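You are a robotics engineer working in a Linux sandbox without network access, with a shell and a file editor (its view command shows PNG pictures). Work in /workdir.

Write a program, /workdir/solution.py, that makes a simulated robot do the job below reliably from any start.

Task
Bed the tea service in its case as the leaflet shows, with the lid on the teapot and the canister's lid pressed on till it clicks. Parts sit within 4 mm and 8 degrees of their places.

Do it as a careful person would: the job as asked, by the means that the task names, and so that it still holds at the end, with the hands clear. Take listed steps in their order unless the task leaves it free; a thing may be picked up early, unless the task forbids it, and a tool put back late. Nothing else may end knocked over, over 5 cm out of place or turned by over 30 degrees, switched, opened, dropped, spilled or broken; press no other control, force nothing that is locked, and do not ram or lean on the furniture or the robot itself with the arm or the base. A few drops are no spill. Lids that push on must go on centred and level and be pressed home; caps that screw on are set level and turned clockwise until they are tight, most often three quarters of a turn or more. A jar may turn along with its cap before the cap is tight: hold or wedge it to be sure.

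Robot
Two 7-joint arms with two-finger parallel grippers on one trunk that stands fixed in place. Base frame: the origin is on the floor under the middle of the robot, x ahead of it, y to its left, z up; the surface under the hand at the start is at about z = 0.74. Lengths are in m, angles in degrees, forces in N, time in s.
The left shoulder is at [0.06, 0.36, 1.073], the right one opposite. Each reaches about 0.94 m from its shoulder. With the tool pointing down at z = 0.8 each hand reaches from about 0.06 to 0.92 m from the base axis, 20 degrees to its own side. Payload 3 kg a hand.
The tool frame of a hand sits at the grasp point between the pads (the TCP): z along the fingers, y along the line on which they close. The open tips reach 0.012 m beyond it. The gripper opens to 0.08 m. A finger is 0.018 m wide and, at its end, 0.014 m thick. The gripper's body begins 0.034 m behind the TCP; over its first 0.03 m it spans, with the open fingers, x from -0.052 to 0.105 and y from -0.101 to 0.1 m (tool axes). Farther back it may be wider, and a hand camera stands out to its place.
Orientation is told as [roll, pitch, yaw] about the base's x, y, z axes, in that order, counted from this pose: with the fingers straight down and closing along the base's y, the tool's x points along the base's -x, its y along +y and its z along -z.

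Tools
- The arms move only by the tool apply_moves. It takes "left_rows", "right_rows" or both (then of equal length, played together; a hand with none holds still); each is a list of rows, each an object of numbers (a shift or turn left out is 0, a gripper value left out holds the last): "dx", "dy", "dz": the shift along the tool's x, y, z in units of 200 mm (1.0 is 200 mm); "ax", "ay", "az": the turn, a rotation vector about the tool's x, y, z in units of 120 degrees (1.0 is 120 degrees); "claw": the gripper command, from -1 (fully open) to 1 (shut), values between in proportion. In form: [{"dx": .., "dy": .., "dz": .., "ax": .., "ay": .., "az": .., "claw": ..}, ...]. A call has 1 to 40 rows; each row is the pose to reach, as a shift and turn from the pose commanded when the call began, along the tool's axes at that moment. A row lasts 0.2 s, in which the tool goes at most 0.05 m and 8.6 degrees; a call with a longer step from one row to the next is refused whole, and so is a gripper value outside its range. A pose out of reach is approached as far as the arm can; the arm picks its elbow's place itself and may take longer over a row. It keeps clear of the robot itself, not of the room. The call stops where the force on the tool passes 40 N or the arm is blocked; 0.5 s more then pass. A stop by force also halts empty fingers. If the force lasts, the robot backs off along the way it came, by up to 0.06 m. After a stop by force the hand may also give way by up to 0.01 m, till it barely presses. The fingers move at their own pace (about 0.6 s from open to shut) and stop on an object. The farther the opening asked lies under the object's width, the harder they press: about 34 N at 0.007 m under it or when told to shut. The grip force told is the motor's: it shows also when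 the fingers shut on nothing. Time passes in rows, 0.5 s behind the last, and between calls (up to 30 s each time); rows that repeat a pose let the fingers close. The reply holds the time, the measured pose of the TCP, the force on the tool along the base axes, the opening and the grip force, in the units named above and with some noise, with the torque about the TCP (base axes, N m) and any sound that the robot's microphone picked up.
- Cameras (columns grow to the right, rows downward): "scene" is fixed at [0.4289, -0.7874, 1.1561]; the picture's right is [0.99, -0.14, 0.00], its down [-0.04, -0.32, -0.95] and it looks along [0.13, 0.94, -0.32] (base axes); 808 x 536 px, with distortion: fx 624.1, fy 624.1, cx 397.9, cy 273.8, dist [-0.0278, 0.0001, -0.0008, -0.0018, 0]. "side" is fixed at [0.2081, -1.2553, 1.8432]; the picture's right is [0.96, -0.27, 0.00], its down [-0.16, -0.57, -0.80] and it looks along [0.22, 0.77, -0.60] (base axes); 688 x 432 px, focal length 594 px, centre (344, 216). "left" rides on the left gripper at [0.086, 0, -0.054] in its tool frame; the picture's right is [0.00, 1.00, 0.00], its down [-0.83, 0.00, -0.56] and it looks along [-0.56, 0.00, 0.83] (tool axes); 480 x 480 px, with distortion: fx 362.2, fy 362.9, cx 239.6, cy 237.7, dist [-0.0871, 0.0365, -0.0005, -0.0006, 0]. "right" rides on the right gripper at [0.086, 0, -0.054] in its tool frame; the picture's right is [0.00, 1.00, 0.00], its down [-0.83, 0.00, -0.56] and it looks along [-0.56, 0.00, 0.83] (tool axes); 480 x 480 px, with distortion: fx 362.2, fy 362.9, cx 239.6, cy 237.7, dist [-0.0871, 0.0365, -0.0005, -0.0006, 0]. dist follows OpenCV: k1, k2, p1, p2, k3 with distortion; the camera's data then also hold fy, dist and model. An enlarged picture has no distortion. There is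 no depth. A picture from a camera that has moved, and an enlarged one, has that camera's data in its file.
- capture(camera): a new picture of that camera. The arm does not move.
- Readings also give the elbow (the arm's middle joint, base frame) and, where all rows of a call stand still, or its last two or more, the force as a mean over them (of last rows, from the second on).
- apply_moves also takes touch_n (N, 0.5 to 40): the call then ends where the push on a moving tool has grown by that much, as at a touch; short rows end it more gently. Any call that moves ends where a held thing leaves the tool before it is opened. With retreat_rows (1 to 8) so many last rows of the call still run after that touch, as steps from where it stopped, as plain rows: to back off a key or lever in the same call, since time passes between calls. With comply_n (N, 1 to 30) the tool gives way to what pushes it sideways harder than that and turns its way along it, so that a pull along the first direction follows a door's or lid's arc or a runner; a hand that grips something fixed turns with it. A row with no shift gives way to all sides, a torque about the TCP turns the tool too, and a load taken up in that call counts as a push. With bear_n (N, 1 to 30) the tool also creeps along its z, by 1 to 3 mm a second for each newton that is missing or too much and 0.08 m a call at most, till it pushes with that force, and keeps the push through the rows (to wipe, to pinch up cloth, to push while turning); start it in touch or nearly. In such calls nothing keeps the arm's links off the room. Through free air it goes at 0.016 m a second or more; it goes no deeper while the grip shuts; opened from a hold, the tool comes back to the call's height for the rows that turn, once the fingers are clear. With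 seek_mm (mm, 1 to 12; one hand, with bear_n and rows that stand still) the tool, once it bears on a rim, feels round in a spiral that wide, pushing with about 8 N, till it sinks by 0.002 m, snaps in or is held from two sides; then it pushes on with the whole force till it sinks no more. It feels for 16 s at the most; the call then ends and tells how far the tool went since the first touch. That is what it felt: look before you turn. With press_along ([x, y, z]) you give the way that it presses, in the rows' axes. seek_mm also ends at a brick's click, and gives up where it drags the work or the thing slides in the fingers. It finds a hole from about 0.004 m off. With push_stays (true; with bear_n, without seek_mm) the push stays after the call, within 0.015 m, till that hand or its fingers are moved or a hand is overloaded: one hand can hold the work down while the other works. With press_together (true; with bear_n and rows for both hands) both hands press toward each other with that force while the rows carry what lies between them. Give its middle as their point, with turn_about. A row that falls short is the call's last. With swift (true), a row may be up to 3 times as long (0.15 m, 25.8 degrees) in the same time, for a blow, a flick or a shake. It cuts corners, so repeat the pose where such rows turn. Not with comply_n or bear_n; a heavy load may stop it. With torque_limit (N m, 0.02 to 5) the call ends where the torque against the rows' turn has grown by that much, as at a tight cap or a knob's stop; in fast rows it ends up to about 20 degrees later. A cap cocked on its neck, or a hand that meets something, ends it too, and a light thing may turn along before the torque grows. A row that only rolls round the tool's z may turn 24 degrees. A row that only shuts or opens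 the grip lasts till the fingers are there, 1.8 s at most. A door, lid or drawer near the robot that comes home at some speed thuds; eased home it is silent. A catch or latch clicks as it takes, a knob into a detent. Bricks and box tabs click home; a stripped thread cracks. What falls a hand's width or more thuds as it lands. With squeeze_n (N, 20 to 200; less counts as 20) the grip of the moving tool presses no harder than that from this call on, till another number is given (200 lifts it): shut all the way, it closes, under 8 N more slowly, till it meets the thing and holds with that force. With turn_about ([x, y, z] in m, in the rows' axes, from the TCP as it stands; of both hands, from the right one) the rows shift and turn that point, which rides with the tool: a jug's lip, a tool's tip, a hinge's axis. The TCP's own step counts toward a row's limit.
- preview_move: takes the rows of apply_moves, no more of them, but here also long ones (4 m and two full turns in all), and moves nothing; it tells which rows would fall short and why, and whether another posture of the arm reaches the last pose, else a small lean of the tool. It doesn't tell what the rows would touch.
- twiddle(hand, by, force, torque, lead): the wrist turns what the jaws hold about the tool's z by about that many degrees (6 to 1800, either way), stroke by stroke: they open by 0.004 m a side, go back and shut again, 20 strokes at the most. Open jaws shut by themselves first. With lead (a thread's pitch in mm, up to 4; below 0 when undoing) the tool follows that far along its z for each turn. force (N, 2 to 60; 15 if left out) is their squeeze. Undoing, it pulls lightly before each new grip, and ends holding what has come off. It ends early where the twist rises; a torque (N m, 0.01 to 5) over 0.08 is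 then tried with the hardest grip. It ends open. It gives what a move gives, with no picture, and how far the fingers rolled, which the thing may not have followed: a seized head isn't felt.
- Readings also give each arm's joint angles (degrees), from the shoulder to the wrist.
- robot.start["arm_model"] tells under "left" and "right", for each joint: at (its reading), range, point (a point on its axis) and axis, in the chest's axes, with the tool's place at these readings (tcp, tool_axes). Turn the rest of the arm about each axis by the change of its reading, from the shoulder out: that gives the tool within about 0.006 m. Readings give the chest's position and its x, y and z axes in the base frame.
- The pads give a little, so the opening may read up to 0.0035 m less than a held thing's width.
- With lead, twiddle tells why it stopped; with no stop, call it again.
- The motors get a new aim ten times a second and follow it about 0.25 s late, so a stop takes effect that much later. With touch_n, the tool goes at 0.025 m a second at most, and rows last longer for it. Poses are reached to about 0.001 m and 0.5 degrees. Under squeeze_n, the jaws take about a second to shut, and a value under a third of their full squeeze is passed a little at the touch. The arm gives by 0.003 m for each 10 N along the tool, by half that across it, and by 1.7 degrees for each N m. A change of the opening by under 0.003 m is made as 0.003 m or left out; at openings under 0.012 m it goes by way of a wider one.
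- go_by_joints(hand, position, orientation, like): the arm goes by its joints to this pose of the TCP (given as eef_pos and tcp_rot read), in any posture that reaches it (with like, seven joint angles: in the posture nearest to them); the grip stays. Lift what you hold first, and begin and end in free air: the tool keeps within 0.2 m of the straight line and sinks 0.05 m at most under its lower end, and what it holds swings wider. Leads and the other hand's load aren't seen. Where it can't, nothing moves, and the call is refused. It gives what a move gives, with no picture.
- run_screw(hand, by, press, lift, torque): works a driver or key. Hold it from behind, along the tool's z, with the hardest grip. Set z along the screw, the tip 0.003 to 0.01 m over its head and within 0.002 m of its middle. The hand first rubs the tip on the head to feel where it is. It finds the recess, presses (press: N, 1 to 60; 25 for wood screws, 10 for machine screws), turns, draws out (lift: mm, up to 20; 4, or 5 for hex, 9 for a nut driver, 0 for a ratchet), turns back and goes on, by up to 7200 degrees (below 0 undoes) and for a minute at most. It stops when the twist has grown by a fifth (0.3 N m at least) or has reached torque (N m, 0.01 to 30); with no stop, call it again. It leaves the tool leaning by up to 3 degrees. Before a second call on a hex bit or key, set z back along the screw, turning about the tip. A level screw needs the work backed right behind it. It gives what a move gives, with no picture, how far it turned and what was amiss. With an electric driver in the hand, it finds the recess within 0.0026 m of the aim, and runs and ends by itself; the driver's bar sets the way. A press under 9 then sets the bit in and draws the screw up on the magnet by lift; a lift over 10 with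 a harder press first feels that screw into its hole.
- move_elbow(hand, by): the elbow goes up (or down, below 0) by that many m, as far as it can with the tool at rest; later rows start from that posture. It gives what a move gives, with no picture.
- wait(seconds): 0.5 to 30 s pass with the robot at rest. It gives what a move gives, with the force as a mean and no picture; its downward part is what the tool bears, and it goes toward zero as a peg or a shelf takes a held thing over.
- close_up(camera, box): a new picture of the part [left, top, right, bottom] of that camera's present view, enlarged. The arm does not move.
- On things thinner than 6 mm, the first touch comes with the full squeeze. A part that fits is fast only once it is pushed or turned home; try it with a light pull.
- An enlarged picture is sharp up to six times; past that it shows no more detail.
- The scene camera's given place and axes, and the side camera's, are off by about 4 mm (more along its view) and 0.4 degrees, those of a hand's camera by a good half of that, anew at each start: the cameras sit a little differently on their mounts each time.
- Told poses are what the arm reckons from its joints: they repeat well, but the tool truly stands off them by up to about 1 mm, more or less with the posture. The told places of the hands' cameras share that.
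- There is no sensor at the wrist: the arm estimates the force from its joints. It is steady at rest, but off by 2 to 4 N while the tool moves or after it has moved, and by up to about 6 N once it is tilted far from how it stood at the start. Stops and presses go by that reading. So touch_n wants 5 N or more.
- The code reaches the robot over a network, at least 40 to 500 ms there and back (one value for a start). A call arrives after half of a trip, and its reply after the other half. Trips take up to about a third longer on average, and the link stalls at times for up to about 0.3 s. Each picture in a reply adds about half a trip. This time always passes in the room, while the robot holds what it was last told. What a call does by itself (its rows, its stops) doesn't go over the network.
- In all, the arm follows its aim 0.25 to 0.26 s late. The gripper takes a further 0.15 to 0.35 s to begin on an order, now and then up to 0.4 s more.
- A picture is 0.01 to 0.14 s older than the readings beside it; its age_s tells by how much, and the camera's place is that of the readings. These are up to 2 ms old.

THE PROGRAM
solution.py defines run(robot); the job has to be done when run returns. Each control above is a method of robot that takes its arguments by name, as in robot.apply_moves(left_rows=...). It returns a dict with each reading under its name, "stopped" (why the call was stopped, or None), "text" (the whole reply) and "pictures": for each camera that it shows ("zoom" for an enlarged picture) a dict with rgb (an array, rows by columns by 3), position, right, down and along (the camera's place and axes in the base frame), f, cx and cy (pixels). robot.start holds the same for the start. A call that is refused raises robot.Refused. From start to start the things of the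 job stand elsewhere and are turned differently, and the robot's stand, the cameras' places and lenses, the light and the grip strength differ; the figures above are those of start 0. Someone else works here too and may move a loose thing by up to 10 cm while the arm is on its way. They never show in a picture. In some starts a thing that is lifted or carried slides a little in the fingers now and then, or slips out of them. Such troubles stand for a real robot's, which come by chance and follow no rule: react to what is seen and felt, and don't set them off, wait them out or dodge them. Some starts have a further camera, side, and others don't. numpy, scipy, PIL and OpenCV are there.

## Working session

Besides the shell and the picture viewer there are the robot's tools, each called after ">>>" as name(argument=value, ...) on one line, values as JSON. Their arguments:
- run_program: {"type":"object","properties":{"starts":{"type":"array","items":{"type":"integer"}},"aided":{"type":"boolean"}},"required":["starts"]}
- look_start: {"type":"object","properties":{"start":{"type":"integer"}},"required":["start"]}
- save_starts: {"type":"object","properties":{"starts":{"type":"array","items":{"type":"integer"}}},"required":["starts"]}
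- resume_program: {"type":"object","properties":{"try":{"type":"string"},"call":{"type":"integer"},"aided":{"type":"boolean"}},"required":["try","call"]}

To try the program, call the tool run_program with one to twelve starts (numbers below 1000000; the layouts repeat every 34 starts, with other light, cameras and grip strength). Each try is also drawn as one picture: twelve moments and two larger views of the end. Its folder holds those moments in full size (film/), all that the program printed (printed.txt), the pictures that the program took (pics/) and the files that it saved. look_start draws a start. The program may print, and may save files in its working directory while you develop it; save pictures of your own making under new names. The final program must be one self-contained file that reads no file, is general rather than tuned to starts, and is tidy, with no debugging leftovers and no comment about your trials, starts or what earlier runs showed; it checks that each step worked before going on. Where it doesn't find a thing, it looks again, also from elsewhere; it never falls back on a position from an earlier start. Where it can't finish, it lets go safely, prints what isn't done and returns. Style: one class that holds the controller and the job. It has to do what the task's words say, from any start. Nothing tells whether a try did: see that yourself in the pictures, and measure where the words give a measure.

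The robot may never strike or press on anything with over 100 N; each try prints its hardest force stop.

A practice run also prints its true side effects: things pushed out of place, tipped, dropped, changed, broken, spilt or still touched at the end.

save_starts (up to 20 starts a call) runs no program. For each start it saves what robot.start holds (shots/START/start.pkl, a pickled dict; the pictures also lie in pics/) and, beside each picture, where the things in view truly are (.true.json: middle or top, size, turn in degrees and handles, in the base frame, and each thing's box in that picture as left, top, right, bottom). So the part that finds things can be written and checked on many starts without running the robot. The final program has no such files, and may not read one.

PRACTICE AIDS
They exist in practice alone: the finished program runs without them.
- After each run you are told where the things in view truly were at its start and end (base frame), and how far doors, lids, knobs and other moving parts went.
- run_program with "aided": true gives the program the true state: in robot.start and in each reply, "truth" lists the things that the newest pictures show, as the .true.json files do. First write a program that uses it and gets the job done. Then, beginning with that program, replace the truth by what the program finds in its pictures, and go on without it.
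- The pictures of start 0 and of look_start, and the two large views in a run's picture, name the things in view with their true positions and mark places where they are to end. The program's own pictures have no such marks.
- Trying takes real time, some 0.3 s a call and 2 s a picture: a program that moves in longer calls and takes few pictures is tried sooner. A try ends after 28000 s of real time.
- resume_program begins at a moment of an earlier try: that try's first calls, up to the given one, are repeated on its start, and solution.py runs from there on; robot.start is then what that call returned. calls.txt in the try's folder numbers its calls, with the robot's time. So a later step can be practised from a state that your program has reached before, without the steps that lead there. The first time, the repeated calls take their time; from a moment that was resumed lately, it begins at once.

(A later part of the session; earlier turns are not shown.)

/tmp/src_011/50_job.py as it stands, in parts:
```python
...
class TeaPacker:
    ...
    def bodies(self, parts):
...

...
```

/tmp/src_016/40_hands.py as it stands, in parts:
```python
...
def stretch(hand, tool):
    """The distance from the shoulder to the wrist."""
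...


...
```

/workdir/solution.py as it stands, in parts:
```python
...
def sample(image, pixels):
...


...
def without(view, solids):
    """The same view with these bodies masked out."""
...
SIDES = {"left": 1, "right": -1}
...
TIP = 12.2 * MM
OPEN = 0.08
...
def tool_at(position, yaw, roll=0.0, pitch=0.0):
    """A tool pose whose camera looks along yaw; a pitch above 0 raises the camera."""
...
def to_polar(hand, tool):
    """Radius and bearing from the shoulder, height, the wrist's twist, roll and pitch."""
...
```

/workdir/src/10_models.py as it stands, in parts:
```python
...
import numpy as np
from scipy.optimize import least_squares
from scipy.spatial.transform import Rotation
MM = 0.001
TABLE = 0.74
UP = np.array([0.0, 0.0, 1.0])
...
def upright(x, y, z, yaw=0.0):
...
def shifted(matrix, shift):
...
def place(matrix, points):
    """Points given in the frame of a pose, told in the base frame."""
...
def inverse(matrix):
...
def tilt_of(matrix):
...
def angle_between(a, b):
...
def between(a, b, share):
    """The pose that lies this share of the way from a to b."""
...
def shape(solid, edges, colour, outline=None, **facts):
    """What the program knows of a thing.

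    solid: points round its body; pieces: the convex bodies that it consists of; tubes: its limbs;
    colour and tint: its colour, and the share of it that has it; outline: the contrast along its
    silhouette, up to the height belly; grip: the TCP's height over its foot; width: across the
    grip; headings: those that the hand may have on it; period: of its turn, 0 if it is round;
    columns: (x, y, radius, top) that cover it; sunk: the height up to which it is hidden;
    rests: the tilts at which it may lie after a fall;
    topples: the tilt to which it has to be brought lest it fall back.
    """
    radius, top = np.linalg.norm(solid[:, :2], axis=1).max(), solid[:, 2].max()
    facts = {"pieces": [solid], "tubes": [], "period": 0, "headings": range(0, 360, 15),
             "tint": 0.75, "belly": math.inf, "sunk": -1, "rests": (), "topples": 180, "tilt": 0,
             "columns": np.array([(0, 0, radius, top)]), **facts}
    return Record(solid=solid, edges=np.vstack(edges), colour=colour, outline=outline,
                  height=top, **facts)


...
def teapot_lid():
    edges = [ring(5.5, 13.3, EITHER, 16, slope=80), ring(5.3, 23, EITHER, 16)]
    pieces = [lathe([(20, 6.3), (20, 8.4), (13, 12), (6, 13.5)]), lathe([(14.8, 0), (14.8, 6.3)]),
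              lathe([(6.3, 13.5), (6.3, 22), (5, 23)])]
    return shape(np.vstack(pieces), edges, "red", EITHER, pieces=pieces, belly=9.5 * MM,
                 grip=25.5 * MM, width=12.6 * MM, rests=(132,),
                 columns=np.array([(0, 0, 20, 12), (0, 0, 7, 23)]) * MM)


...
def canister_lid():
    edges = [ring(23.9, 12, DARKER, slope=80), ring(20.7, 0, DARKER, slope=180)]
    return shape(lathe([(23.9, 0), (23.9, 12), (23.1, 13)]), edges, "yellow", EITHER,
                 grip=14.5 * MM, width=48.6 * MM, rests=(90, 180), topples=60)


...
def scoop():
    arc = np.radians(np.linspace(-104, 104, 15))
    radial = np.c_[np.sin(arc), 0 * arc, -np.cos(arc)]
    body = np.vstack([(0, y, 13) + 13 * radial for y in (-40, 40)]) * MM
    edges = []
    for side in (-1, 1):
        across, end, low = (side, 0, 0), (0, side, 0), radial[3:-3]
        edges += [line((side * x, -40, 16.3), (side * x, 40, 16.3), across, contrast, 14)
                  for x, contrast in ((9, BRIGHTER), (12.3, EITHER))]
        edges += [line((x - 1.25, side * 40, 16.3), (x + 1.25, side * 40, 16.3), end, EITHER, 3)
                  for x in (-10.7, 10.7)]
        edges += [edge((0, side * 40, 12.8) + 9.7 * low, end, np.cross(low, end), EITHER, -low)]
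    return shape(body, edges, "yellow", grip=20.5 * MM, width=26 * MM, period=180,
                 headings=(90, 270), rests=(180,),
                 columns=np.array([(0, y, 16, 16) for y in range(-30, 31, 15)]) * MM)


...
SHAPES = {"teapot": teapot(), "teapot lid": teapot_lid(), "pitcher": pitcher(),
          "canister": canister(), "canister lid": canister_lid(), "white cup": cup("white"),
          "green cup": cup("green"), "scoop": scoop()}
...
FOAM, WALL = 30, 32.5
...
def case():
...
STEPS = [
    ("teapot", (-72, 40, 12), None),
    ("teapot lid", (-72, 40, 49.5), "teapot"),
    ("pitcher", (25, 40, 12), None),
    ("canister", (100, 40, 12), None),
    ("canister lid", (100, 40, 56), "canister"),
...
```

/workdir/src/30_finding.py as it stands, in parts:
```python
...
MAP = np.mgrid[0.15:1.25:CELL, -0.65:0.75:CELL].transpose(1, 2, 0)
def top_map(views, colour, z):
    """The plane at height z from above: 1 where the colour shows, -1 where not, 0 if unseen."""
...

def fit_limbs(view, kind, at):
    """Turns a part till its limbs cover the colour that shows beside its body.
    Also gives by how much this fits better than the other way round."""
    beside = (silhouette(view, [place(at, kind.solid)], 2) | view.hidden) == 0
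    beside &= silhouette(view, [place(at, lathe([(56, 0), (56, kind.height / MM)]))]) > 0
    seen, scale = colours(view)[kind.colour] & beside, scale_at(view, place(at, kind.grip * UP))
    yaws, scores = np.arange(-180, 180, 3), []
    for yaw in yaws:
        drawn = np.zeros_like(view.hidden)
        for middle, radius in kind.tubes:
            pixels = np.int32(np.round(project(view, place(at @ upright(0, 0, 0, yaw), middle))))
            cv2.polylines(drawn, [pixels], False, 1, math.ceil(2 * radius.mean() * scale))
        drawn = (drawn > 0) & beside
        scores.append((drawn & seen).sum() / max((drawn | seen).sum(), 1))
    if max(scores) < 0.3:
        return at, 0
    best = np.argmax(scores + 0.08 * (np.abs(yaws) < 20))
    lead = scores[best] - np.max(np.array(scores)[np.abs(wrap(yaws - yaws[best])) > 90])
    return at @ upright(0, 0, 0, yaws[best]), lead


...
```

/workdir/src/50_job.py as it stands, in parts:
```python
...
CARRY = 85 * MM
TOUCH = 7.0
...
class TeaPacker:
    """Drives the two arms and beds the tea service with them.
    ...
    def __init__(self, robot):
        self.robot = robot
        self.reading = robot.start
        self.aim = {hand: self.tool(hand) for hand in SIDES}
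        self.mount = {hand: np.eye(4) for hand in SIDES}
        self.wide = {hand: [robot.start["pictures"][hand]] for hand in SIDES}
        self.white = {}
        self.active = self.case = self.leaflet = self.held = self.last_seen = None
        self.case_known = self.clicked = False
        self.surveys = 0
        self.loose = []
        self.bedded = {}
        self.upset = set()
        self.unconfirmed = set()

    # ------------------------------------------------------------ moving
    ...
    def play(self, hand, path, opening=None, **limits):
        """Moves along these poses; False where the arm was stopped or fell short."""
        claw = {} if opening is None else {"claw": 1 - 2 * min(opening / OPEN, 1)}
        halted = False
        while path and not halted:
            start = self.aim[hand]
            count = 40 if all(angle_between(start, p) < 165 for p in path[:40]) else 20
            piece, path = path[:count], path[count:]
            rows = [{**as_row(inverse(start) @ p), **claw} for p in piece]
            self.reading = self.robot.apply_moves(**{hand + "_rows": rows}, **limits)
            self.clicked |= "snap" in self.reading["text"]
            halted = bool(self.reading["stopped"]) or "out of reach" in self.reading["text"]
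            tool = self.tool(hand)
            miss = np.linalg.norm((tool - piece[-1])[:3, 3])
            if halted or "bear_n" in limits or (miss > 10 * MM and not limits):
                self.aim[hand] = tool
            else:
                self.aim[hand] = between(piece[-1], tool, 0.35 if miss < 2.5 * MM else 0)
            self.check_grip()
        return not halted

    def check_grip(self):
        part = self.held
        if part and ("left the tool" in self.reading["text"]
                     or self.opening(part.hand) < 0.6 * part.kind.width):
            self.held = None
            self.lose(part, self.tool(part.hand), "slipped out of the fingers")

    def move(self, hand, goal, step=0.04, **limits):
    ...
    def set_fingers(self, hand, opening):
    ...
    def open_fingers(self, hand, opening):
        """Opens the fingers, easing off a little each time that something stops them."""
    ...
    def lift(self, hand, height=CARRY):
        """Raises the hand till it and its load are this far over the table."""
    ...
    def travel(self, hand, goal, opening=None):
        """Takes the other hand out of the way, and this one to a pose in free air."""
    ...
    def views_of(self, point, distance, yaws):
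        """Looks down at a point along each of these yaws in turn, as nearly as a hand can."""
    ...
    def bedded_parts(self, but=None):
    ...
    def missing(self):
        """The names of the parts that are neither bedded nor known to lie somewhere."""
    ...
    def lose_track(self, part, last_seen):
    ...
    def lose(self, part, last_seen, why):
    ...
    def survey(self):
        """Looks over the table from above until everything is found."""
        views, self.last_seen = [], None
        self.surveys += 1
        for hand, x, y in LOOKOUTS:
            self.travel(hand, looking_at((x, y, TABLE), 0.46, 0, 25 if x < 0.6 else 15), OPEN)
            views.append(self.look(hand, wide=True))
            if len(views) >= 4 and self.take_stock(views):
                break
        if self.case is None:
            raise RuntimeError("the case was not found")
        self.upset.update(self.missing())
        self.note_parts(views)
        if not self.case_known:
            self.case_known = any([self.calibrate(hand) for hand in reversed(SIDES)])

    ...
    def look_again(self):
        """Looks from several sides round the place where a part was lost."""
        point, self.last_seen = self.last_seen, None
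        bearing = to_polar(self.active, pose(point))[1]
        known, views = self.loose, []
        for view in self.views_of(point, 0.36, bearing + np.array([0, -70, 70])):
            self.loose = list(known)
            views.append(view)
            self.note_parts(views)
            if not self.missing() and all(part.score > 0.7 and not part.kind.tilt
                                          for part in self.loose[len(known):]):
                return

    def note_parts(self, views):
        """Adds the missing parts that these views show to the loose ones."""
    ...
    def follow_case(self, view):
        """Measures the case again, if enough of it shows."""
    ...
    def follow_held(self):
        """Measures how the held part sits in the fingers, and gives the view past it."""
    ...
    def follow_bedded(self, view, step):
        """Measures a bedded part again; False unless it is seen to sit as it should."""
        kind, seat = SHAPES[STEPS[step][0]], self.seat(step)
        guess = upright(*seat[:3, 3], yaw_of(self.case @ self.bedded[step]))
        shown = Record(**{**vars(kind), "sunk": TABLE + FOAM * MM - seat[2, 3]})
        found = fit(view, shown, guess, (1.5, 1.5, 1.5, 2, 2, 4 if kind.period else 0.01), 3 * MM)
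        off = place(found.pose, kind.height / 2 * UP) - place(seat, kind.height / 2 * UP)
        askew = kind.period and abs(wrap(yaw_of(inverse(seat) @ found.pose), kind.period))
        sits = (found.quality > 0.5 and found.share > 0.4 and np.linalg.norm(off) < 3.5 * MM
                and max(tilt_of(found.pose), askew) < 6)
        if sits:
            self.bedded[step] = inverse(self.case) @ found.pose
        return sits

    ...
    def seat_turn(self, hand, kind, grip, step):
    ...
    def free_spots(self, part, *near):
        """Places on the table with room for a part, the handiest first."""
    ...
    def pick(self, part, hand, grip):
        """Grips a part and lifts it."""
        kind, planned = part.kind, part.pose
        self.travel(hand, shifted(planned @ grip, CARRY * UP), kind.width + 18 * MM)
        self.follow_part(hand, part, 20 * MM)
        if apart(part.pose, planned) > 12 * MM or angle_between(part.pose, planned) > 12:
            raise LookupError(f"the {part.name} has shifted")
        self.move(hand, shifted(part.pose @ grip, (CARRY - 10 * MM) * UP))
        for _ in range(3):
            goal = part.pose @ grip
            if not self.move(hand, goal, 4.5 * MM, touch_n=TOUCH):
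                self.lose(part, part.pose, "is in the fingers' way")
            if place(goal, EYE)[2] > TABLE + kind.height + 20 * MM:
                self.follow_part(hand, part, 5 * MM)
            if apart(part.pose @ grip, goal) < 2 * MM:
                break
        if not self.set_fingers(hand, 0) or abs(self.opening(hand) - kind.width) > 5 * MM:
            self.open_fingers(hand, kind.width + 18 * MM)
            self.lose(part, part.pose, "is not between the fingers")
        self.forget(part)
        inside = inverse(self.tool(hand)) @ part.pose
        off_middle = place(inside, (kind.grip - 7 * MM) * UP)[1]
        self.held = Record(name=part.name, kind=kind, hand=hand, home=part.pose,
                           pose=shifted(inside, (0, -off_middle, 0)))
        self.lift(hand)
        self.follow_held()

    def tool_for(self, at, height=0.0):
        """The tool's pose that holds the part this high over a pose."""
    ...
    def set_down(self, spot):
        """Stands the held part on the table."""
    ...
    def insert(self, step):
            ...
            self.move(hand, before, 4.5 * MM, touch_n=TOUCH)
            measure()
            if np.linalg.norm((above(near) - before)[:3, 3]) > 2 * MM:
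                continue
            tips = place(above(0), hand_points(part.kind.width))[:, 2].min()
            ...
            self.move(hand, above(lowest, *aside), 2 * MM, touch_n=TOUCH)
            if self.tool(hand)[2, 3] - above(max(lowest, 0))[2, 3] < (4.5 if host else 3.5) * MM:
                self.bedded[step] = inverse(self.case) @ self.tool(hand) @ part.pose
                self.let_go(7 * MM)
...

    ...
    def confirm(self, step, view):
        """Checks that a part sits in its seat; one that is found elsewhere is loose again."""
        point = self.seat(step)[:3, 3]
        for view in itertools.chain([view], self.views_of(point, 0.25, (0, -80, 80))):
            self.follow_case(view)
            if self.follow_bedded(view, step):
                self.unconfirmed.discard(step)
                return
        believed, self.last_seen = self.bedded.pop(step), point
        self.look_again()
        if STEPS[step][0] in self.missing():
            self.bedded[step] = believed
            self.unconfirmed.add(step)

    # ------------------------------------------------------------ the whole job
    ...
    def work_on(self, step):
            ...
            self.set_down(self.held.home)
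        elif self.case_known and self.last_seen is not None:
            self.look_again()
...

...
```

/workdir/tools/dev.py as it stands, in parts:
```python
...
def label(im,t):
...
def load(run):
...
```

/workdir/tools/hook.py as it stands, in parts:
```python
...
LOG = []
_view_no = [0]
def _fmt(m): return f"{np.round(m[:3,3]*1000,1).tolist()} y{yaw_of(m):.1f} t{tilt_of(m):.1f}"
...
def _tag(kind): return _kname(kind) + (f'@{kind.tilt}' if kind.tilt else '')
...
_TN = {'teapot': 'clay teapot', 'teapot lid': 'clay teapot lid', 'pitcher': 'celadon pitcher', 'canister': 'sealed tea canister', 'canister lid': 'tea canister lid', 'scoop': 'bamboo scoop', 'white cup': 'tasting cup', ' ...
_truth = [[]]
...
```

```bash
cd /workdir && for r in 012_start10 013_start27 011_start17; do echo $r; awk '/step 9/{f=1} f' runs/$r/log.txt | cut -c1-170 | tail -9; done; grep -h "follow_bedded.*scoop" runs/01[1-8]*/log.txt | grep -o "ERR.*" | awk '{print}' | sort | uniq -c | sort -k3 | grep -v tt0
```

```text
012_start10
1084 follow_part: #188 True scoop q0.97 sh1.00 d[-0.1, 0.3, 0.0] t0.0
1087 follow_held: #189 True scoop q0.81 t0.1 chg[-0.1, -0.0, -0.1] w0.0252
1090 follow_held: #190 True scoop q0.79 t1.2 chg[-1.5, -0.1, 5.0] w0.0249
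1090 follow_case: #190 True case q0.98 sh0.14 d[-0.1, 0.2, -0.2] t0.0
1094 follow_held: #191 True scoop q0.72 t0.4 chg[-0.7, 0.1, -0.5] w0.0249
1094 follow_case: #191 True case q1.00 sh0.05 d[0.3, 0.2, 0.0] t0.0
1100 follow_case: #192 True case q1.00 sh0.09 d[0.1, -0.3, 0.2] t0.0
1100 follow_bedded: #192 True scoop q0.62 sh1.00 d[-0.2, 0.0, 0.3] t0.2
Not done: the green cup is not in its place.
013_start27
379 follow_part: #66 True scoop q0.94 sh1.00 d[-0.1, 0.2, 0.0] t0.0 ERR[-0.3, -1.0, 0.0] tt0 dy180
383 follow_held: #67 True scoop q0.85 t0.1 chg[-0.7, -0.6, -0.2] ERR[0.4, -0.1, -1.0] tt0 dy180 TRUEIN[-0.0, -0.0, 11.0] w0.0253
387 follow_held: #68 True scoop q0.82 t0.2 chg[1.0, 0.2, 1.6] ERR[0.7, -1.1, 0.5] tt0 dy-180 TRUEIN[-1.0, 0.0, 14.0] w0.025
387 follow_case: #68 True case q1.00 sh0.10 d[0.4, -0.1, 0.0] t0.0 ERR[1.1, -0.3, 0.5] tt0 dy-0
391 follow_held: #69 True scoop q0.90 t0.4 chg[-0.2, 0.3, 0.0] ERR[0.1, -0.5, 0.1] tt1 dy-180 TRUEIN[-0.0, -0.0, 14.0] w0.025
391 follow_case: #69 True case q1.00 sh0.04 d[-0.2, 0.1, 0.1] t0.0 ERR[0.9, -0.2, 0.6] tt0 dy-0
395 play: right ok=False miss[-2.4, 0.2, 2.7] F[0.2, -0.7, 0.6] w0.025 {'touch_n': 7.0} stopped in row 7 (right hand): the force on the tool changed by as much as was ask
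398 follow_case: #70 True case q0.97 sh0.11 d[-0.0, 0.2, -0.1] t0.0 ERR[0.9, -0.0, 0.4] tt0 dy-0
398 follow_bedded: #70 True scoop q1.00 sh1.00 d[-1.4, -0.0, 0.2] t0.6 ERR[0.3, -0.6, 0.2] tt2 dy180
011_start17
436 follow_part: #83 True scoop q0.97 sh1.00 d[0.4, 0.1, 0.0] t0.0 ERR[-0.6, 0.1, 0.0] tt0 dy180
441 follow_part: #84 True scoop q0.96 sh1.00 d[-0.1, -0.6, 0.0] t0.0 ERR[-0.7, 0.4, 0.0] tt0 dy180
444 follow_held: #85 True scoop q0.84 t0.2 chg[-0.5, -1.0, 0.2] ERR[-0.5, 0.4, -0.1] tt0 dy180 TRUEIN[-1.0, -0.0, 13.0] w0.0252
448 follow_held: #86 True scoop q0.86 t0.5 chg[0.6, 0.7, 1.3] ERR[-0.0, 0.1, 0.3] tt0 dy-180 TRUEIN[-0.0, -0.0, 15.0] w0.0246
448 follow_case: #86 True case q1.00 sh0.11 d[0.1, 0.3, -0.1] t0.0 ERR[-1.0, 0.1, 0.4] tt0 dy0
451 follow_held: #87 True scoop q0.90 t0.4 chg[-0.9, 0.4, 0.3] ERR[-0.5, -0.4, 0.2] tt0 dy-180 TRUEIN[-1.0, -0.0, 15.0] w0.0246
451 follow_case: #87 True case q1.00 sh0.04 d[-0.4, -0.1, 0.1] t0.0 ERR[-1.3, 0.0, 0.6] tt0 dy0
456 follow_case: #88 True case q1.00 sh0.07 d[0.1, 0.1, -0.0] t0.0 ERR[-1.2, 0.1, 0.5] tt0 dy0
456 follow_bedded: #88 True scoop q0.92 sh1.00 d[0.4, -0.2, -0.3] t0.1 ERR[-0.9, -0.5, -0.3] tt0 dy-180
      1 ERR[0.3, -0.6, 0.2] tt2 dy180
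      1 ERR[0.0, -1.6, -2.5] tt5 dy179
```

```bash
cd /workdir/tools && cat > t_x.py <<'EOF'
from dev import *
d=glob.glob(f'/workdir/runs/{int(sys.argv[1]):03d}_start{sys.argv[2]}')[0]
L=pickle.load(open(d+'/log.pkl','rb')); step=None
for e in L:
    if e[0]=='enter' and e[1]=='plan': step=e[2][0]
    if e[0]=='play' and step==int(sys.argv[3]):
        h=e[1]; print(h, np.round(e[2][:3,3]*1000,1), 'miss',np.round((e[3]-e[2])[:3,3]*1000,1), f'ang{angle_between(e[2],e[3]):.2f} str{stretch(h,e[2]):.3f}', e[5][h+'_joint angles'], e[4], bool(e[5]['stopped']), e[5][h+'_wrist_force'])
EOF
python t_x.py 18 27 9 | tail -9; python t_x.py 13 27 9 | tail -9;  python t_x.py 12 10 9 | tail -9; grep -n "scoop" ../runs/012_start10/printed.txt | tail -3
```

```text
right [717.9 -83.2 848.5] miss [-1.7  1.3  1.9] ang0.21 str0.626 [8.7, 45.6, 17.8, 86.1, -16.3, 50.9, -4.1] {} False [0.4, -2.0, -1.1]
right [300.8  97.5 848.3] miss [-2.4  0.8  2.6] ang0.25 str0.430 [22.4, 21.5, 38.1, 133.2, -24.8, 32.2, -8.2] {} False [0.1, -0.8, -1.1]
right [301.1  98.6 801.3] miss [-1.7  0.6  2.7] ang0.25 str0.435 [27.3, 28.2, 31.8, 131.5, -31.9, 27.9, -3.2] {'touch_n': 7.0} False [-0.4, -1.0, 0.4]
right [301.4  98.7 797.2] miss [-2.2  0.8  2.9] ang0.34 str0.436 [27.8, 28.8, 31.2, 131.2, -32.5, 27.5, -2.8] {} False [-0.5, -0.4, 0.1]
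right [301.4  98.7 784.7] miss [-2.   0.7  4.6] ang0.38 str0.438 [28.9, 30.3, 29.8, 130.8, -34.0, 26.3, -1.8] {'touch_n': 7.0} True [-0.2, 0.0, 0.6]
right [299.4  99.4 789.3] miss [ 0.   0.  -0.1] ang0.10 str0.437 [28.9, 30.3, 29.8, 130.8, -34.0, 26.3, -1.8] {} False [-0.6, 0.2, -0.1]
right [299.4  99.4 847.3] miss [ 0.5 -0.2  0.2] ang0.07 str0.430 [22.9, 22.0, 37.4, 133.0, -25.4, 31.7, -7.9] {} False [0.9, -0.4, -0.7]
right [299.6  99.3 872.3] miss [-0.4  0.3 -0.3] ang0.04 str0.430 [20.7, 18.5, 40.4, 133.3, -21.1, 34.2, -10.8] {} False [-0.6, -0.6, -0.5]
right [ 372.1 -641.  1030. ] miss [-1.7 -0.6 -0.1] ang0.30 str0.370 [-38.6, -19.4, -3.6, 145.8, -1.5, 53.6, -43.8] {} False [-0.6, 0.3, -0.3]
right [717.8 -83.3 845.3] miss [-2.3  2.3 -1.2] ang0.36 str0.626 [1.8, 48.4, 27.0, 85.5, -25.3, 52.3, 0.5] {} False [0.2, -0.6, -0.5]
right [300.7  98.6 845.1] miss [-3.4 -0.5  1.1] ang0.62 str0.431 [13.4, 25.7, 46.6, 132.5, -33.8, 34.0, -2.2] {} False [0.2, -0.2, -0.6]
right [301.3  99.3 799.7] miss [-3.4 -0.9  0.1] ang0.63 str0.435 [19.1, 31.9, 39.2, 130.9, -41.1, 29.6, 2.6] {'touch_n': 7.0} False [-0.3, 1.0, -0.7]
right [301.3  99.2 795.7] miss [-3.3 -0.8  0.5] ang0.78 str0.436 [19.6, 32.3, 38.6, 130.7, -41.6, 29.3, 3.0] {} False [-0.9, 0.5, -0.4]
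right [301.3  99.2 783.6] miss [-2.4  0.2  2.7] ang0.70 str0.438 [19.9, 34.2, 37.9, 129.9, -43.9, 28.9, 4.5] {'touch_n': 7.0} True [0.2, -0.7, 0.6]
right [298.9  99.4 786.3] miss [-0.8 -0.1  0.2] ang0.00 str0.436 [20.0, 34.1, 37.9, 130.0, -43.9, 28.9, 4.6] {} False [0.3, -1.1, 0.4]
right [298.6  99.4 847.5] miss [-1.1 -0.9 -0.9] ang0.10 str0.429 [12.7, 25.9, 47.2, 132.6, -34.1, 33.6, -2.0] {} False [-0.1, -1.5, -0.9]
right [298.2  99.1 872.5] miss [-0.8 -0.1  0.4] ang0.12 str0.428 [9.3, 22.3, 51.5, 133.2, -29.3, 35.8, -5.2] {} False [0.6, -0.2, 0.0]
right [ 372.1 -641.  1030. ] miss [-3.1  0.2  2. ] ang0.57 str0.370 [-55.5, -20.6, 13.0, 146.2, 5.7, 53.5, -49.8] {} False [1.1, -0.8, -0.8]
left [769.2 267.5 846. ] miss [-0.   0.2  0.1] ang0.34 str0.628 [10.8, 44.9, -4.2, 85.4, 3.7, 49.9, -5.2] {} False [-1.2, -1.2, -0.3]
left [577.5 -35.6 845.9] miss [ 0.1 -0.3 -0. ] ang0.33 str0.565 [41.2, 34.8, -4.0, 103.7, 3.4, 41.8, 36.4] {} False [-0.1, 0.3, -0.7]
left [576.4 -35.3 804. ] miss [ 0.2  0.  -0.9] ang0.17 str0.570 [40.4, 39.6, -3.2, 102.5, 4.3, 39.0, 36.0] {'touch_n': 7.0} False [0.1, 0.3, -0.6]
left [576.2 -35.3 799.5] miss [ 0.6 -0.3 -0.4] ang0.17 str0.571 [40.0, 40.3, -2.9, 102.0, 4.7, 39.1, 35.7] {} False [0.3, -0.1, -0.4]
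left [576.2 -35.3 787. ] miss [ 1.3 -0.4  3.2] ang0.26 str0.572 [39.8, 41.4, -2.8, 101.6, 4.8, 38.4, 35.5] {'touch_n': 7.0} False [1.7, -0.6, 5.1]
left [576.2 -35.3 787. ] miss [ 1.3 -0.4  2.9] ang0.14 str0.572 [39.9, 41.4, -2.8, 101.5, 4.7, 38.5, 35.6] {} False [-0.2, 0.3, 0.8]
left [576.2 -35.3 847.5] miss [-0.3 -0.1 -0.3] ang0.14 str0.567 [40.2, 34.8, -3.1, 103.1, 4.1, 43.6, 36.1] {} False [-0.8, 0.2, -1.5]
left [576.1 -35.3 872.5] miss [-0.  -0.1 -0.4] ang0.09 str0.567 [40.2, 32.3, -3.2, 103.0, 3.8, 46.1, 36.3] {} False [-0.9, 0.3, -1.2]
left [ 372.1  641.  1030. ] miss [-1.  -0.7  0.9] ang0.28 str0.370 [-7.5, -23.4, -33.6, 145.5, -15.3, 55.2, -32.8] {} False [0.9, -1.4, -0.4]
```

```bash
cd /workdir/tools && cat > t_aim.py <<'EOF'
from dev import *
import collections
rows=[]; ins=[]
for run in sys.argv[1:]:
  for d in sorted(glob.glob(f'/workdir/runs/{int(run):03d}_*')):
    try: L=pickle.load(open(d+'/log.pkl','rb'))
    except Exception: continue
    P={'left':[], 'right':[]}; ctx=''
    for e in L:
        if e[0]=='enter' and e[1]!='play': ctx=e[1]
        if e[0]=='play' and e[2] is not None: P[e[1]].append((e,ctx))
    for h,Q in P.items():
        for (a,ca),(b,cb),(c,cc) in zip(Q,Q[1:],Q[2:]):
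            if b[5]['stopped'] or c[5]['stopped'] or 'bear_n' in b[4] or 'bear_n' in c[4] or 'out of reach' in b[5]['text']+c[5]['text']: continue
            mb=(b[3]-b[2])[:3,3]*1000; mc=(c[3]-c[2])[:3,3]*1000
            lb=np.linalg.norm((b[2]-a[3])[:3,3]); lc=np.linalg.norm((c[2]-b[3])[:3,3])
            rows.append((np.linalg.norm(mb), np.linalg.norm(mc), mb@mc/max(mb@mb,1e-9), lb, lc, bool(b[4]), bool(c[4]), d[-11:], b[5]['t']))
A=np.array([r[:7] for r in rows],float)
for name,sel in (('long free then short',(A[:,3]>.1)&(A[:,4]<.1)),('short free',(A[:,3]<.1)&(A[:,5]==0)&(A[:,4]<.1)),('touch approach',(A[:,3]>.02)&(A[:,5]==1)&(A[:,4]<.1))):
    print(name, sel.sum(), np.percentile(A[sel,0],[50,90,97,99,100]).round(1))
    for lo,hi in((0.5,1),(1,1.5),(1.5,2.5),(2.5,4),(4,10)):
        s=sel&(A[:,0]>lo)&(A[:,0]<=hi)
        if s.any(): print('   ',lo,hi,s.sum(),'persist',np.percentile(A[s,2],[10,50,90]).round(2))
print(collections.Counter(r[7] for r in rows if 2.5<r[0]<10 and r[1]>2.5))
EOF
OMP_NUM_THREADS=1 python t_aim.py 12 13 15 17 18; python t_x.py 13 27 8 | tail -18 | cut -c1-75,110-
```

```text
long free then short 960 [ 0.9  1.7  2.5  3.5 10.5]
    0.5 1 448 persist [-0.51  0.26  1.  ]
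    1 1.5 238 persist [-0.09  0.35  0.89]
    1.5 2.5 110 persist [0.14 0.4  0.78]
    2.5 4 21 persist [0.74 0.91 1.05]
    4 10 3 persist [0.79 0.91 0.94]
short free 2162 [ 0.6  1.3  7.9 13.3 17.9]
    0.5 1 862 persist [-0.81  0.16  1.09]
    1 1.5 232 persist [-0.65  0.17  0.66]
    1.5 2.5 42 persist [-0.13  0.35  0.77]
    2.5 4 45 persist [-0.17  0.08  1.07]
    4 10 46 persist [1.   1.6  2.01]
touch approach 974 [0.7 1.6 2.5 3.2 9.3]
    0.5 1 459 persist [-0.32  0.45  0.83]
    1 1.5 146 persist [-0.46  0.13  0.66]
    1.5 2.5 87 persist [-0.55 -0.07  0.66]
    2.5 4 27 persist [0.61 0.99 1.04]
    4 10 3 persist [0.18 1.   1.01]
Counter({'012_start21': 11, '015_start31': 11, '/012_start8': 9, '013_start27': 9, '017_start25': 9, '018_start27': 9, '013_start30': 8, '/018_start0': 8, '013_start23': 7, '015_start32': 5, '018_start30': 5, '012_start10': 3, '012_start12': 3, '012_start13': 3, '012_start20': 3, '018_start25': 3, '012_start15': 2, '012_start18': 2, '012_start28': 2, '/012_start9': 2, '013_start32': 2, '013_start33': 2, '013_start44': 2, '013_start51': 2, '015_start33': 2, '017_start31': 2, '018_start31': 2, '018_start33': 2, '012_start19': 1, '012_start22': 1, '013_start24': 1, '013_start25': 1, '013_start31': 1, '013_start47': 1, '013_start48': 1, '/015_start0': 1, '017_start32': 1})
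right [412.8  99.7 872.5] miss [-0.2 -0.1 -0.4] ang0.24 str0.493 [7.8, 31.1 {} False [-0.2, -0.8, -0.3]
right [ 372.1 -641.  1030. ] miss [ 1.8 -1.3 -1.9] ang0.36 str0.370 [-52.7,8.7] {} False [-0.1, -0.5, -0.3]
left [488.8 229.1 859. ] miss [ 0.5 -0.5  0.2] ang0.51 str0.360 [31.8, 7.3,} False [-0.5, 0.6, 1.0]
left [488.4 233.6 849. ] miss [-0.4 -0.4  0.3] ang0.17 str0.359 [31.4, 8.6,} False [-1.0, -0.2, 0.5]
left [488.4 233.6 774. ] miss [ 0.4 -0.3  0.3] ang0.17 str0.370 [28.8, 21.9{'touch_n': 7.0} False [-0.9, 0.0, 1.4]
left [488.5 233.5 774.1] miss [ 0.3 -0.2  0.3] ang0.11 str0.371 [28.8, 21.9{} False [-1.0, 0.1, 1.4]
left [488.6 233.4 859.4] miss [-0.2  0.2  0.1] ang0.25 str0.359 [32.7, 7.0,} False [-0.1, -1.2, -1.1]
left [357.3 101.2 859.4] miss [0.6 1.  0.4] ang0.11 str0.307 [48.1, -0.1, -se [-0.2, 0.7, 0.2]
left [357.4 102.7 812.4] miss [-0.2 -0.3  0.5] ang0.10 str0.311 [47.4, 9.1,uch_n': 7.0} False [-1.0, 0.4, 1.0]
left [356.9 102.  808.3] miss [0.2 0.3 0.7] ang0.11 str0.311 [50.8, 10.1, -se [-0.7, 0.0, 0.5]
left [356.9 102.  784.8] miss [ 0.5 -0.2  1.7] ang0.20 str0.317 [48.9, 14.8ouch_n': 7.0} True [-1.3, 0.5, 0.9]
left [357.4 101.8 786.5] miss [0. 0. 0.] ang0.10 str0.317 [48.9, 14.8, -5.9[-1.3, 0.4, 1.2]
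left [357.4 101.8 847.4] miss [0.  0.5 0.1] ang0.19 str0.308 [51.5, 2.2, -1se [-1.4, -0.1, -0.5]
```

```bash
cd /workdir && grep -H "slipped" runs/0{09,10,11,12,13,15,17,18}*/log.txt | sed 's/runs.//; s/.log.txt:Trying again://' ; cat tools/slips.py; python tools/slips.py 11 12 13 15 17 18 2>&1 | cut -c1-170 | tail -20
```

```text
012_start10 the green cup slipped out of the fingers
013_start51 the green cup slipped out of the fingers
013_start51 the scoop slipped out of the fingers
015_start33 the pitcher slipped out of the fingers
017_start25 the pitcher slipped out of the fingers
018_start25 the canister lid slipped out of the fingers
018_start33 the white cup slipped out of the fingers
from dev import *
import re
tot=0; runs=0
for d in sorted(glob.glob('/workdir/runs/0*_start*')):
    if not glob.glob(d+'/log.pkl') or int(d[14:17])<int(sys.argv[1]): continue
    L=pickle.load(open(d+'/log.pkl','rb')); grip=None; n=0; truth=None; runs+=1; case=[]; ctx=''
    for i,e in enumerate(L):
        if e[0]=='look' and e[8]: case=[t for t in e[8] if t['name']=='tea service case'] or case
        if e[0]!='play': continue
        R=e[5]; h=e[1]; w=R[h+'_gripper_width']; f=R[h+'_gripper_force']
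        if grip is not None:
            calls+=1
            if 'left the tool' in R['text'] or w<.003:
                rel=np.round(place(inverse(upright(*case[0]['centre'],case[0]['yaw'])),e[3][:3,3])[:2]*1000) if case else None
                print(d[14:],'pick',n,'w',grip[2],'dt',round(R['t']-grip[0],1),'call',calls,re.findall(r'row \d+',R['stopped'] or ''),'moved',np.round((e[3][:3,3]-grip[1])*1000),'incase',rel); grip=None
            elif f<5: grip=None
        elif f>8 and w>.008: grip=(R['t'],e[3][:3,3],w); n+=1; calls=0
    tot+=n
print(runs,tot)
011_start14 pick 5 w 0.0468 dt 3.5 call 2 ['row 5'] moved [-84.  96.  84.] incase [ -51. -207.]
011_start16 pick 4 w 0.0466 dt 1.6 call 1 ['row 4'] moved [-1. -0. 84.] incase [ 183. -137.]
014_start25 pick 15 w 0.0467 dt 50.9 call 30 [] moved [ 3.  1. 83.] incase [-168.  172.]
56 691
```

```bash
cd /workdir && cp -r src /tmp/src_018 && python - <<'EOF'
import re
def sub(path, old, new):
    s=open(path).read(); assert s.count(old)==1, (path, old, s.count(old)); open(path,'w').write(s.replace(old,new))
M='src/10_models.py'; F='src/30_finding.py'; J='src/50_job.py'
sub(M,'''    rests: the tilts at which it may lie after a fall;
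''','''    proud: how far short of its seat it may stop when it is in;
    rests: the tilts at which it may lie after a fall;
''')
sub(M,'''             "columns": np.array([(0, 0, radius, top)]), **facts}''','''             "proud": 3.5 * MM, "columns": np.array([(0, 0, radius, top)]), **facts}''')
sub(M,'''grip=25.5 * MM, width=12.6 * MM, rests=(132,),''','''grip=25.5 * MM, width=12.6 * MM, proud=2.5 * MM, rests=(132,),''')
sub(M,'''grip=14.5 * MM, width=48.6 * MM, rests=(90, 180), topples=60)''','''grip=14.5 * MM, width=48.6 * MM, proud=4.5 * MM, rests=(90, 180), topples=60)''')
sub(M,'''headings=(90, 270), rests=(180,),''','''headings=(90, 270), proud=1.2 * MM, rests=(180,),''')
sub(M,'''from scipy.optimize''','''from scipy import ndimage
from scipy.optimize''')
sub(J,'''< (4.5 if host else 3.5) * MM:''','''< part.kind.proud:''')
sub(J,'''            tool = self.tool(hand)
            miss = np.linalg.norm((tool - piece[-1])[:3, 3])
            if halted or "bear_n" in limits or (miss > 10 * MM and not limits):
                self.aim[hand] = tool
            else:
                self.aim[hand] = between(piece[-1], tool, 0.35 if miss < 2.5 * MM else 0)
''','''            # Rows count from the commanded pose, which the reading shows unless it presses.
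            tool, pressing = self.tool(hand), limits or piece[-1] is start
            if halted or "bear_n" in limits:
                self.aim[hand] = tool
            elif np.linalg.norm((tool - piece[-1])[:3, 3]) < 2.2 * MM:
                self.aim[hand] = between(piece[-1], tool, 0.35)
            else:
                self.aim[hand] = piece[-1] if pressing else tool
''')
sub(J,'''self.opening(part.hand) < 0.6 * part.kind.width):''','''self.opening(part.hand) < 0.6 * part.width):''')
sub(J,'''        self.held = Record(name=part.name, kind=kind, hand=hand, home=part.pose,
                           pose=shifted(inside, (0, -off_middle, 0)))
        self.lift(hand)
        self.follow_held()
''','''        self.held = Record(name=part.name, kind=kind, hand=hand, home=part.pose, width=kind.width,
                           pose=shifted(inside, (0, -off_middle, 0)))
        self.lift(hand)
        self.follow_held()

    def fish_out(self):
        """Takes a part that lies anyhow on the case to the table, to be looked for there."""
        part, self.stray = self.stray, None
        kind, columns, options = part.kind, self.columns(), []
        for hand, heading, room in itertools.product(SIDES, kind.headings, (30, 20, 10)):
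            tool = part.pose @ tool_at((0, 0, 0), heading)
            opening = min(2 * kind.columns[:, 2].max() + room * MM, OPEN)
            cost = self.cost(hand, tool, kind, opening, columns, True)
            options.append((cost - room / 5, hand, tool, opening))
        cost, hand, tool, opening = min(options, key=lambda option: option[0])
        spots = self.free_spots(part, part.pose, pose((0.5, 0.1 * SIDES[hand], 0)))
        if cost == math.inf or not spots:
            raise LookupError(f"the {part.name} can't be taken off the case")
        self.travel(hand, shifted(tool, CARRY * UP), opening)
        if not self.move(hand, tool, 4.5 * MM, touch_n=TOUCH):
            self.move(hand, shifted(self.aim[hand], 3 * MM * UP))
        if not self.set_fingers(hand, 0) or self.opening(hand) < 2 * MM:
            self.open_fingers(hand, opening)
            self.lose(part, part.pose, "is not between the fingers")
        inside = pose((0, 0, TIP + MM), tool_at((0, 0, 0), 0)[:3, :3])
        home = spots[0] @ upright(0, 0, 0, to_polar(hand, spots[0])[1])
        self.held = Record(name=part.name, kind=kind, hand=hand, home=home,
                           width=self.opening(hand), pose=inside)
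        self.lift(hand, 2 * CARRY)
        self.set_down(home)
        self.lose_track(self.loose[-1], home)
''')
sub(J,'''self.active = self.case = self.leaflet = self.held = self.last_seen = None''','''self.active = self.case = self.leaflet = self.held = self.stray = self.last_seen = None''')
sub(J,'''        self.unconfirmed = set()
''','''        self.doubted = []
        self.unconfirmed = set()
''')
sub(J,'''        known, views = self.loose, []
        for view in self.views_of(point, 0.36, bearing + np.array([0, -70, 70])):
            self.loose = list(known)
            views.append(view)
            self.note_parts(views)
            if not self.missing() and all(part.score > 0.7 and not part.kind.tilt
                                          for part in self.loose[len(known):]):
                return
''','''        known, lost, views = self.loose, self.missing(), []
        for view in self.views_of(point, 0.36, bearing + np.array([0, -100, 100])):
            self.loose = list(known)
            views.append(view)
            self.note_parts(views)
            if not self.missing() and all(part.score > 0.7 and not part.kind.tilt
                                          for part in self.loose[len(known):]):
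                return
        for name in lost:
            kind = SHAPES[name]
            alike = [part for part in known + self.bedded_parts() if part.kind.colour == kind.colour]
            lump = find_lump([without(view, bodies(alike)) for view in views], kind.colour, self.case)
            if lump is not None:
                self.loose, self.stray = known, Record(name=name, kind=kind, pose=lump)
                return
''')
sub(J,'''        sits = (found.quality > 0.5 and found.share > 0.4 and np.linalg.norm(off) < 3.5 * MM
                and max(tilt_of(found.pose), askew) < 6)''','''        sits = (found.quality > 0.66 and found.share > 0.4 and np.linalg.norm(off) < 3 * MM
                and max(tilt_of(found.pose), askew) < 4.5)''')
sub(J,'''        """Checks that a part sits in its seat; one that is found elsewhere is loose again."""
        point = self.seat(step)[:3, 3]
        for view in itertools.chain([view], self.views_of(point, 0.25, (0, -80, 80))):
            self.follow_case(view)
            if self.follow_bedded(view, step):
                self.unconfirmed.discard(step)
                return
        believed, self.last_seen = self.bedded.pop(step), point
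        self.look_again()
        if STEPS[step][0] in self.missing():
            self.bedded[step] = believed
            self.unconfirmed.add(step)
''','''        """Checks that a part sits in its seat; if not, it is to be bedded anew, twice at most."""
        name, seat = STEPS[step][0], self.seat(step)
        self.unconfirmed.add(step)
        for view in itertools.chain([view], self.views_of(seat[:3, 3], 0.25, (0, -80, 80))):
            self.follow_case(view)
            if self.follow_bedded(view, step):
                self.unconfirmed.remove(step)
                return
        if self.doubted.count(step) == 2 or (name == "canister lid" and self.clicked):
            return
        self.doubted.append(step)
        kind, believed = SHAPES[name], self.case @ self.bedded.pop(step)
        part = Record(name=name, kind=kind, pose=believed @ pose(kind.grip * UP))
        self.lose_track(part, seat)
        self.look_again()
        if name in self.missing() and not self.stray:
            self.stray = part
''')
sub(J,'''        elif self.case_known and self.last_seen is not None:''','''        elif self.case_known and self.stray:
            self.fish_out()
        elif self.case_known and self.last_seen is not None:''')
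sub(J,'''        views, self.last_seen = [], None
''','''        views, self.stray, self.last_seen = [], None, None
''')
sub(F,'''def fit_limbs(''','''def find_lump(views, colour, case):
    """Where to grip the largest lump of a colour on the case, x along its length; or None."""
    x, y, _ = np.moveaxis(place(inverse(case), np.dstack([MAP, 0 * MAP[..., 0]])), 2, 0)
    heights = TABLE + np.arange(FOAM + 2, FOAM + 60, 4) * MM
    votes = np.array([sum(top_map([view], colour, z) for view in views) for z in heights])
    lumps, count = ndimage.label((votes > 1.5) & (np.abs(x) < 0.16) & (np.abs(y) < 0.105))
    sizes = np.bincount(lumps.ravel())[1:]
    if colour == "yellow" or not count or sizes.max() < 40:
        return None
    level, row, column = np.nonzero(lumps == sizes.argmax() + 1)
    (xx, xy), (_, yy) = np.cov(MAP[row, column].T)
    z = max(heights[level].mean() + 2 * MM, TABLE + (FOAM + 1.5) * MM + TIP)
    return upright(*MAP[row, column].mean(axis=0), z, math.degrees(math.atan2(2 * xy, xx - yy)) / 2)


def fit_limbs(''')
EOF
cat > tools/drop.py <<'EOF'


# ======== experiment: lets parts go over the case
import random
_insert = TeaPacker.insert
_plan = {}
def _odd_insert(self, step):
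    if not _plan:
        rng = random.Random(int(self.case[0, 3] * 1e6))
        _plan.update({s: (rng.uniform(-.035, .035), rng.uniform(-.035, .035)) for s in rng.sample(DROPS, DROP_COUNT)}); _plan[-1] = None
    if _plan.get(step):
        part = self.held; off = _plan.pop(step)
        _, yaw = self.seat_turn(part.hand, part.kind, inverse(part.pose), step)
        at = shifted(self.seat(step) @ upright(0, 0, 0, yaw), (*off, 0)); at[2, 3] = TABLE + CARRY
        self.travel(part.hand, self.tool_for(at))
        self.held = None
        self.open_fingers(part.hand, OPEN)
        self.lose(part, self.tool(part.hand), "was let go by the experiment")
    _insert(self, step)
TeaPacker.insert = _odd_insert
EOF
cat >> tools/hook.py <<'EOF'
_fish = TeaPacker.fish_out
def _fish_out(self):
    s = self.stray; T = [t for t in _truth[0] if t['name'] == _TN[s.name]]
    t = min(T, key=lambda t: np.linalg.norm(s.pose[:3, 3] - t['centre'])) if T else None
    print(f"{self.reading['t']:.0f} Trying fish_out {s.name} #{_view_no[0]-1} {_fmt(s.pose)} off {t and (np.round((s.pose[:3,3]-t['centre'])*1000).tolist(), t['tilt'], t['yaw'])}")
    _fish(self)
TeaPacker.fish_out = _fish_out
_la = TeaPacker.look_again
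def _look_again(self):
    LOG.append(('state', _view_no[0], self.case, self.missing(), dict(self.bedded), [(_tag(p.kind), p.pose) for p in self.loose], self.leaflet)); _la(self)
TeaPacker.look_again = _look_again
EOF
tools/build.sh dev && cat tools/drop.py >> solution.py && echo "DROPS, DROP_COUNT = [0,1,2,3,5,6,7,8], 3" >> solution.py && python -c "import solution"
```

```text
1634 solution.py
```

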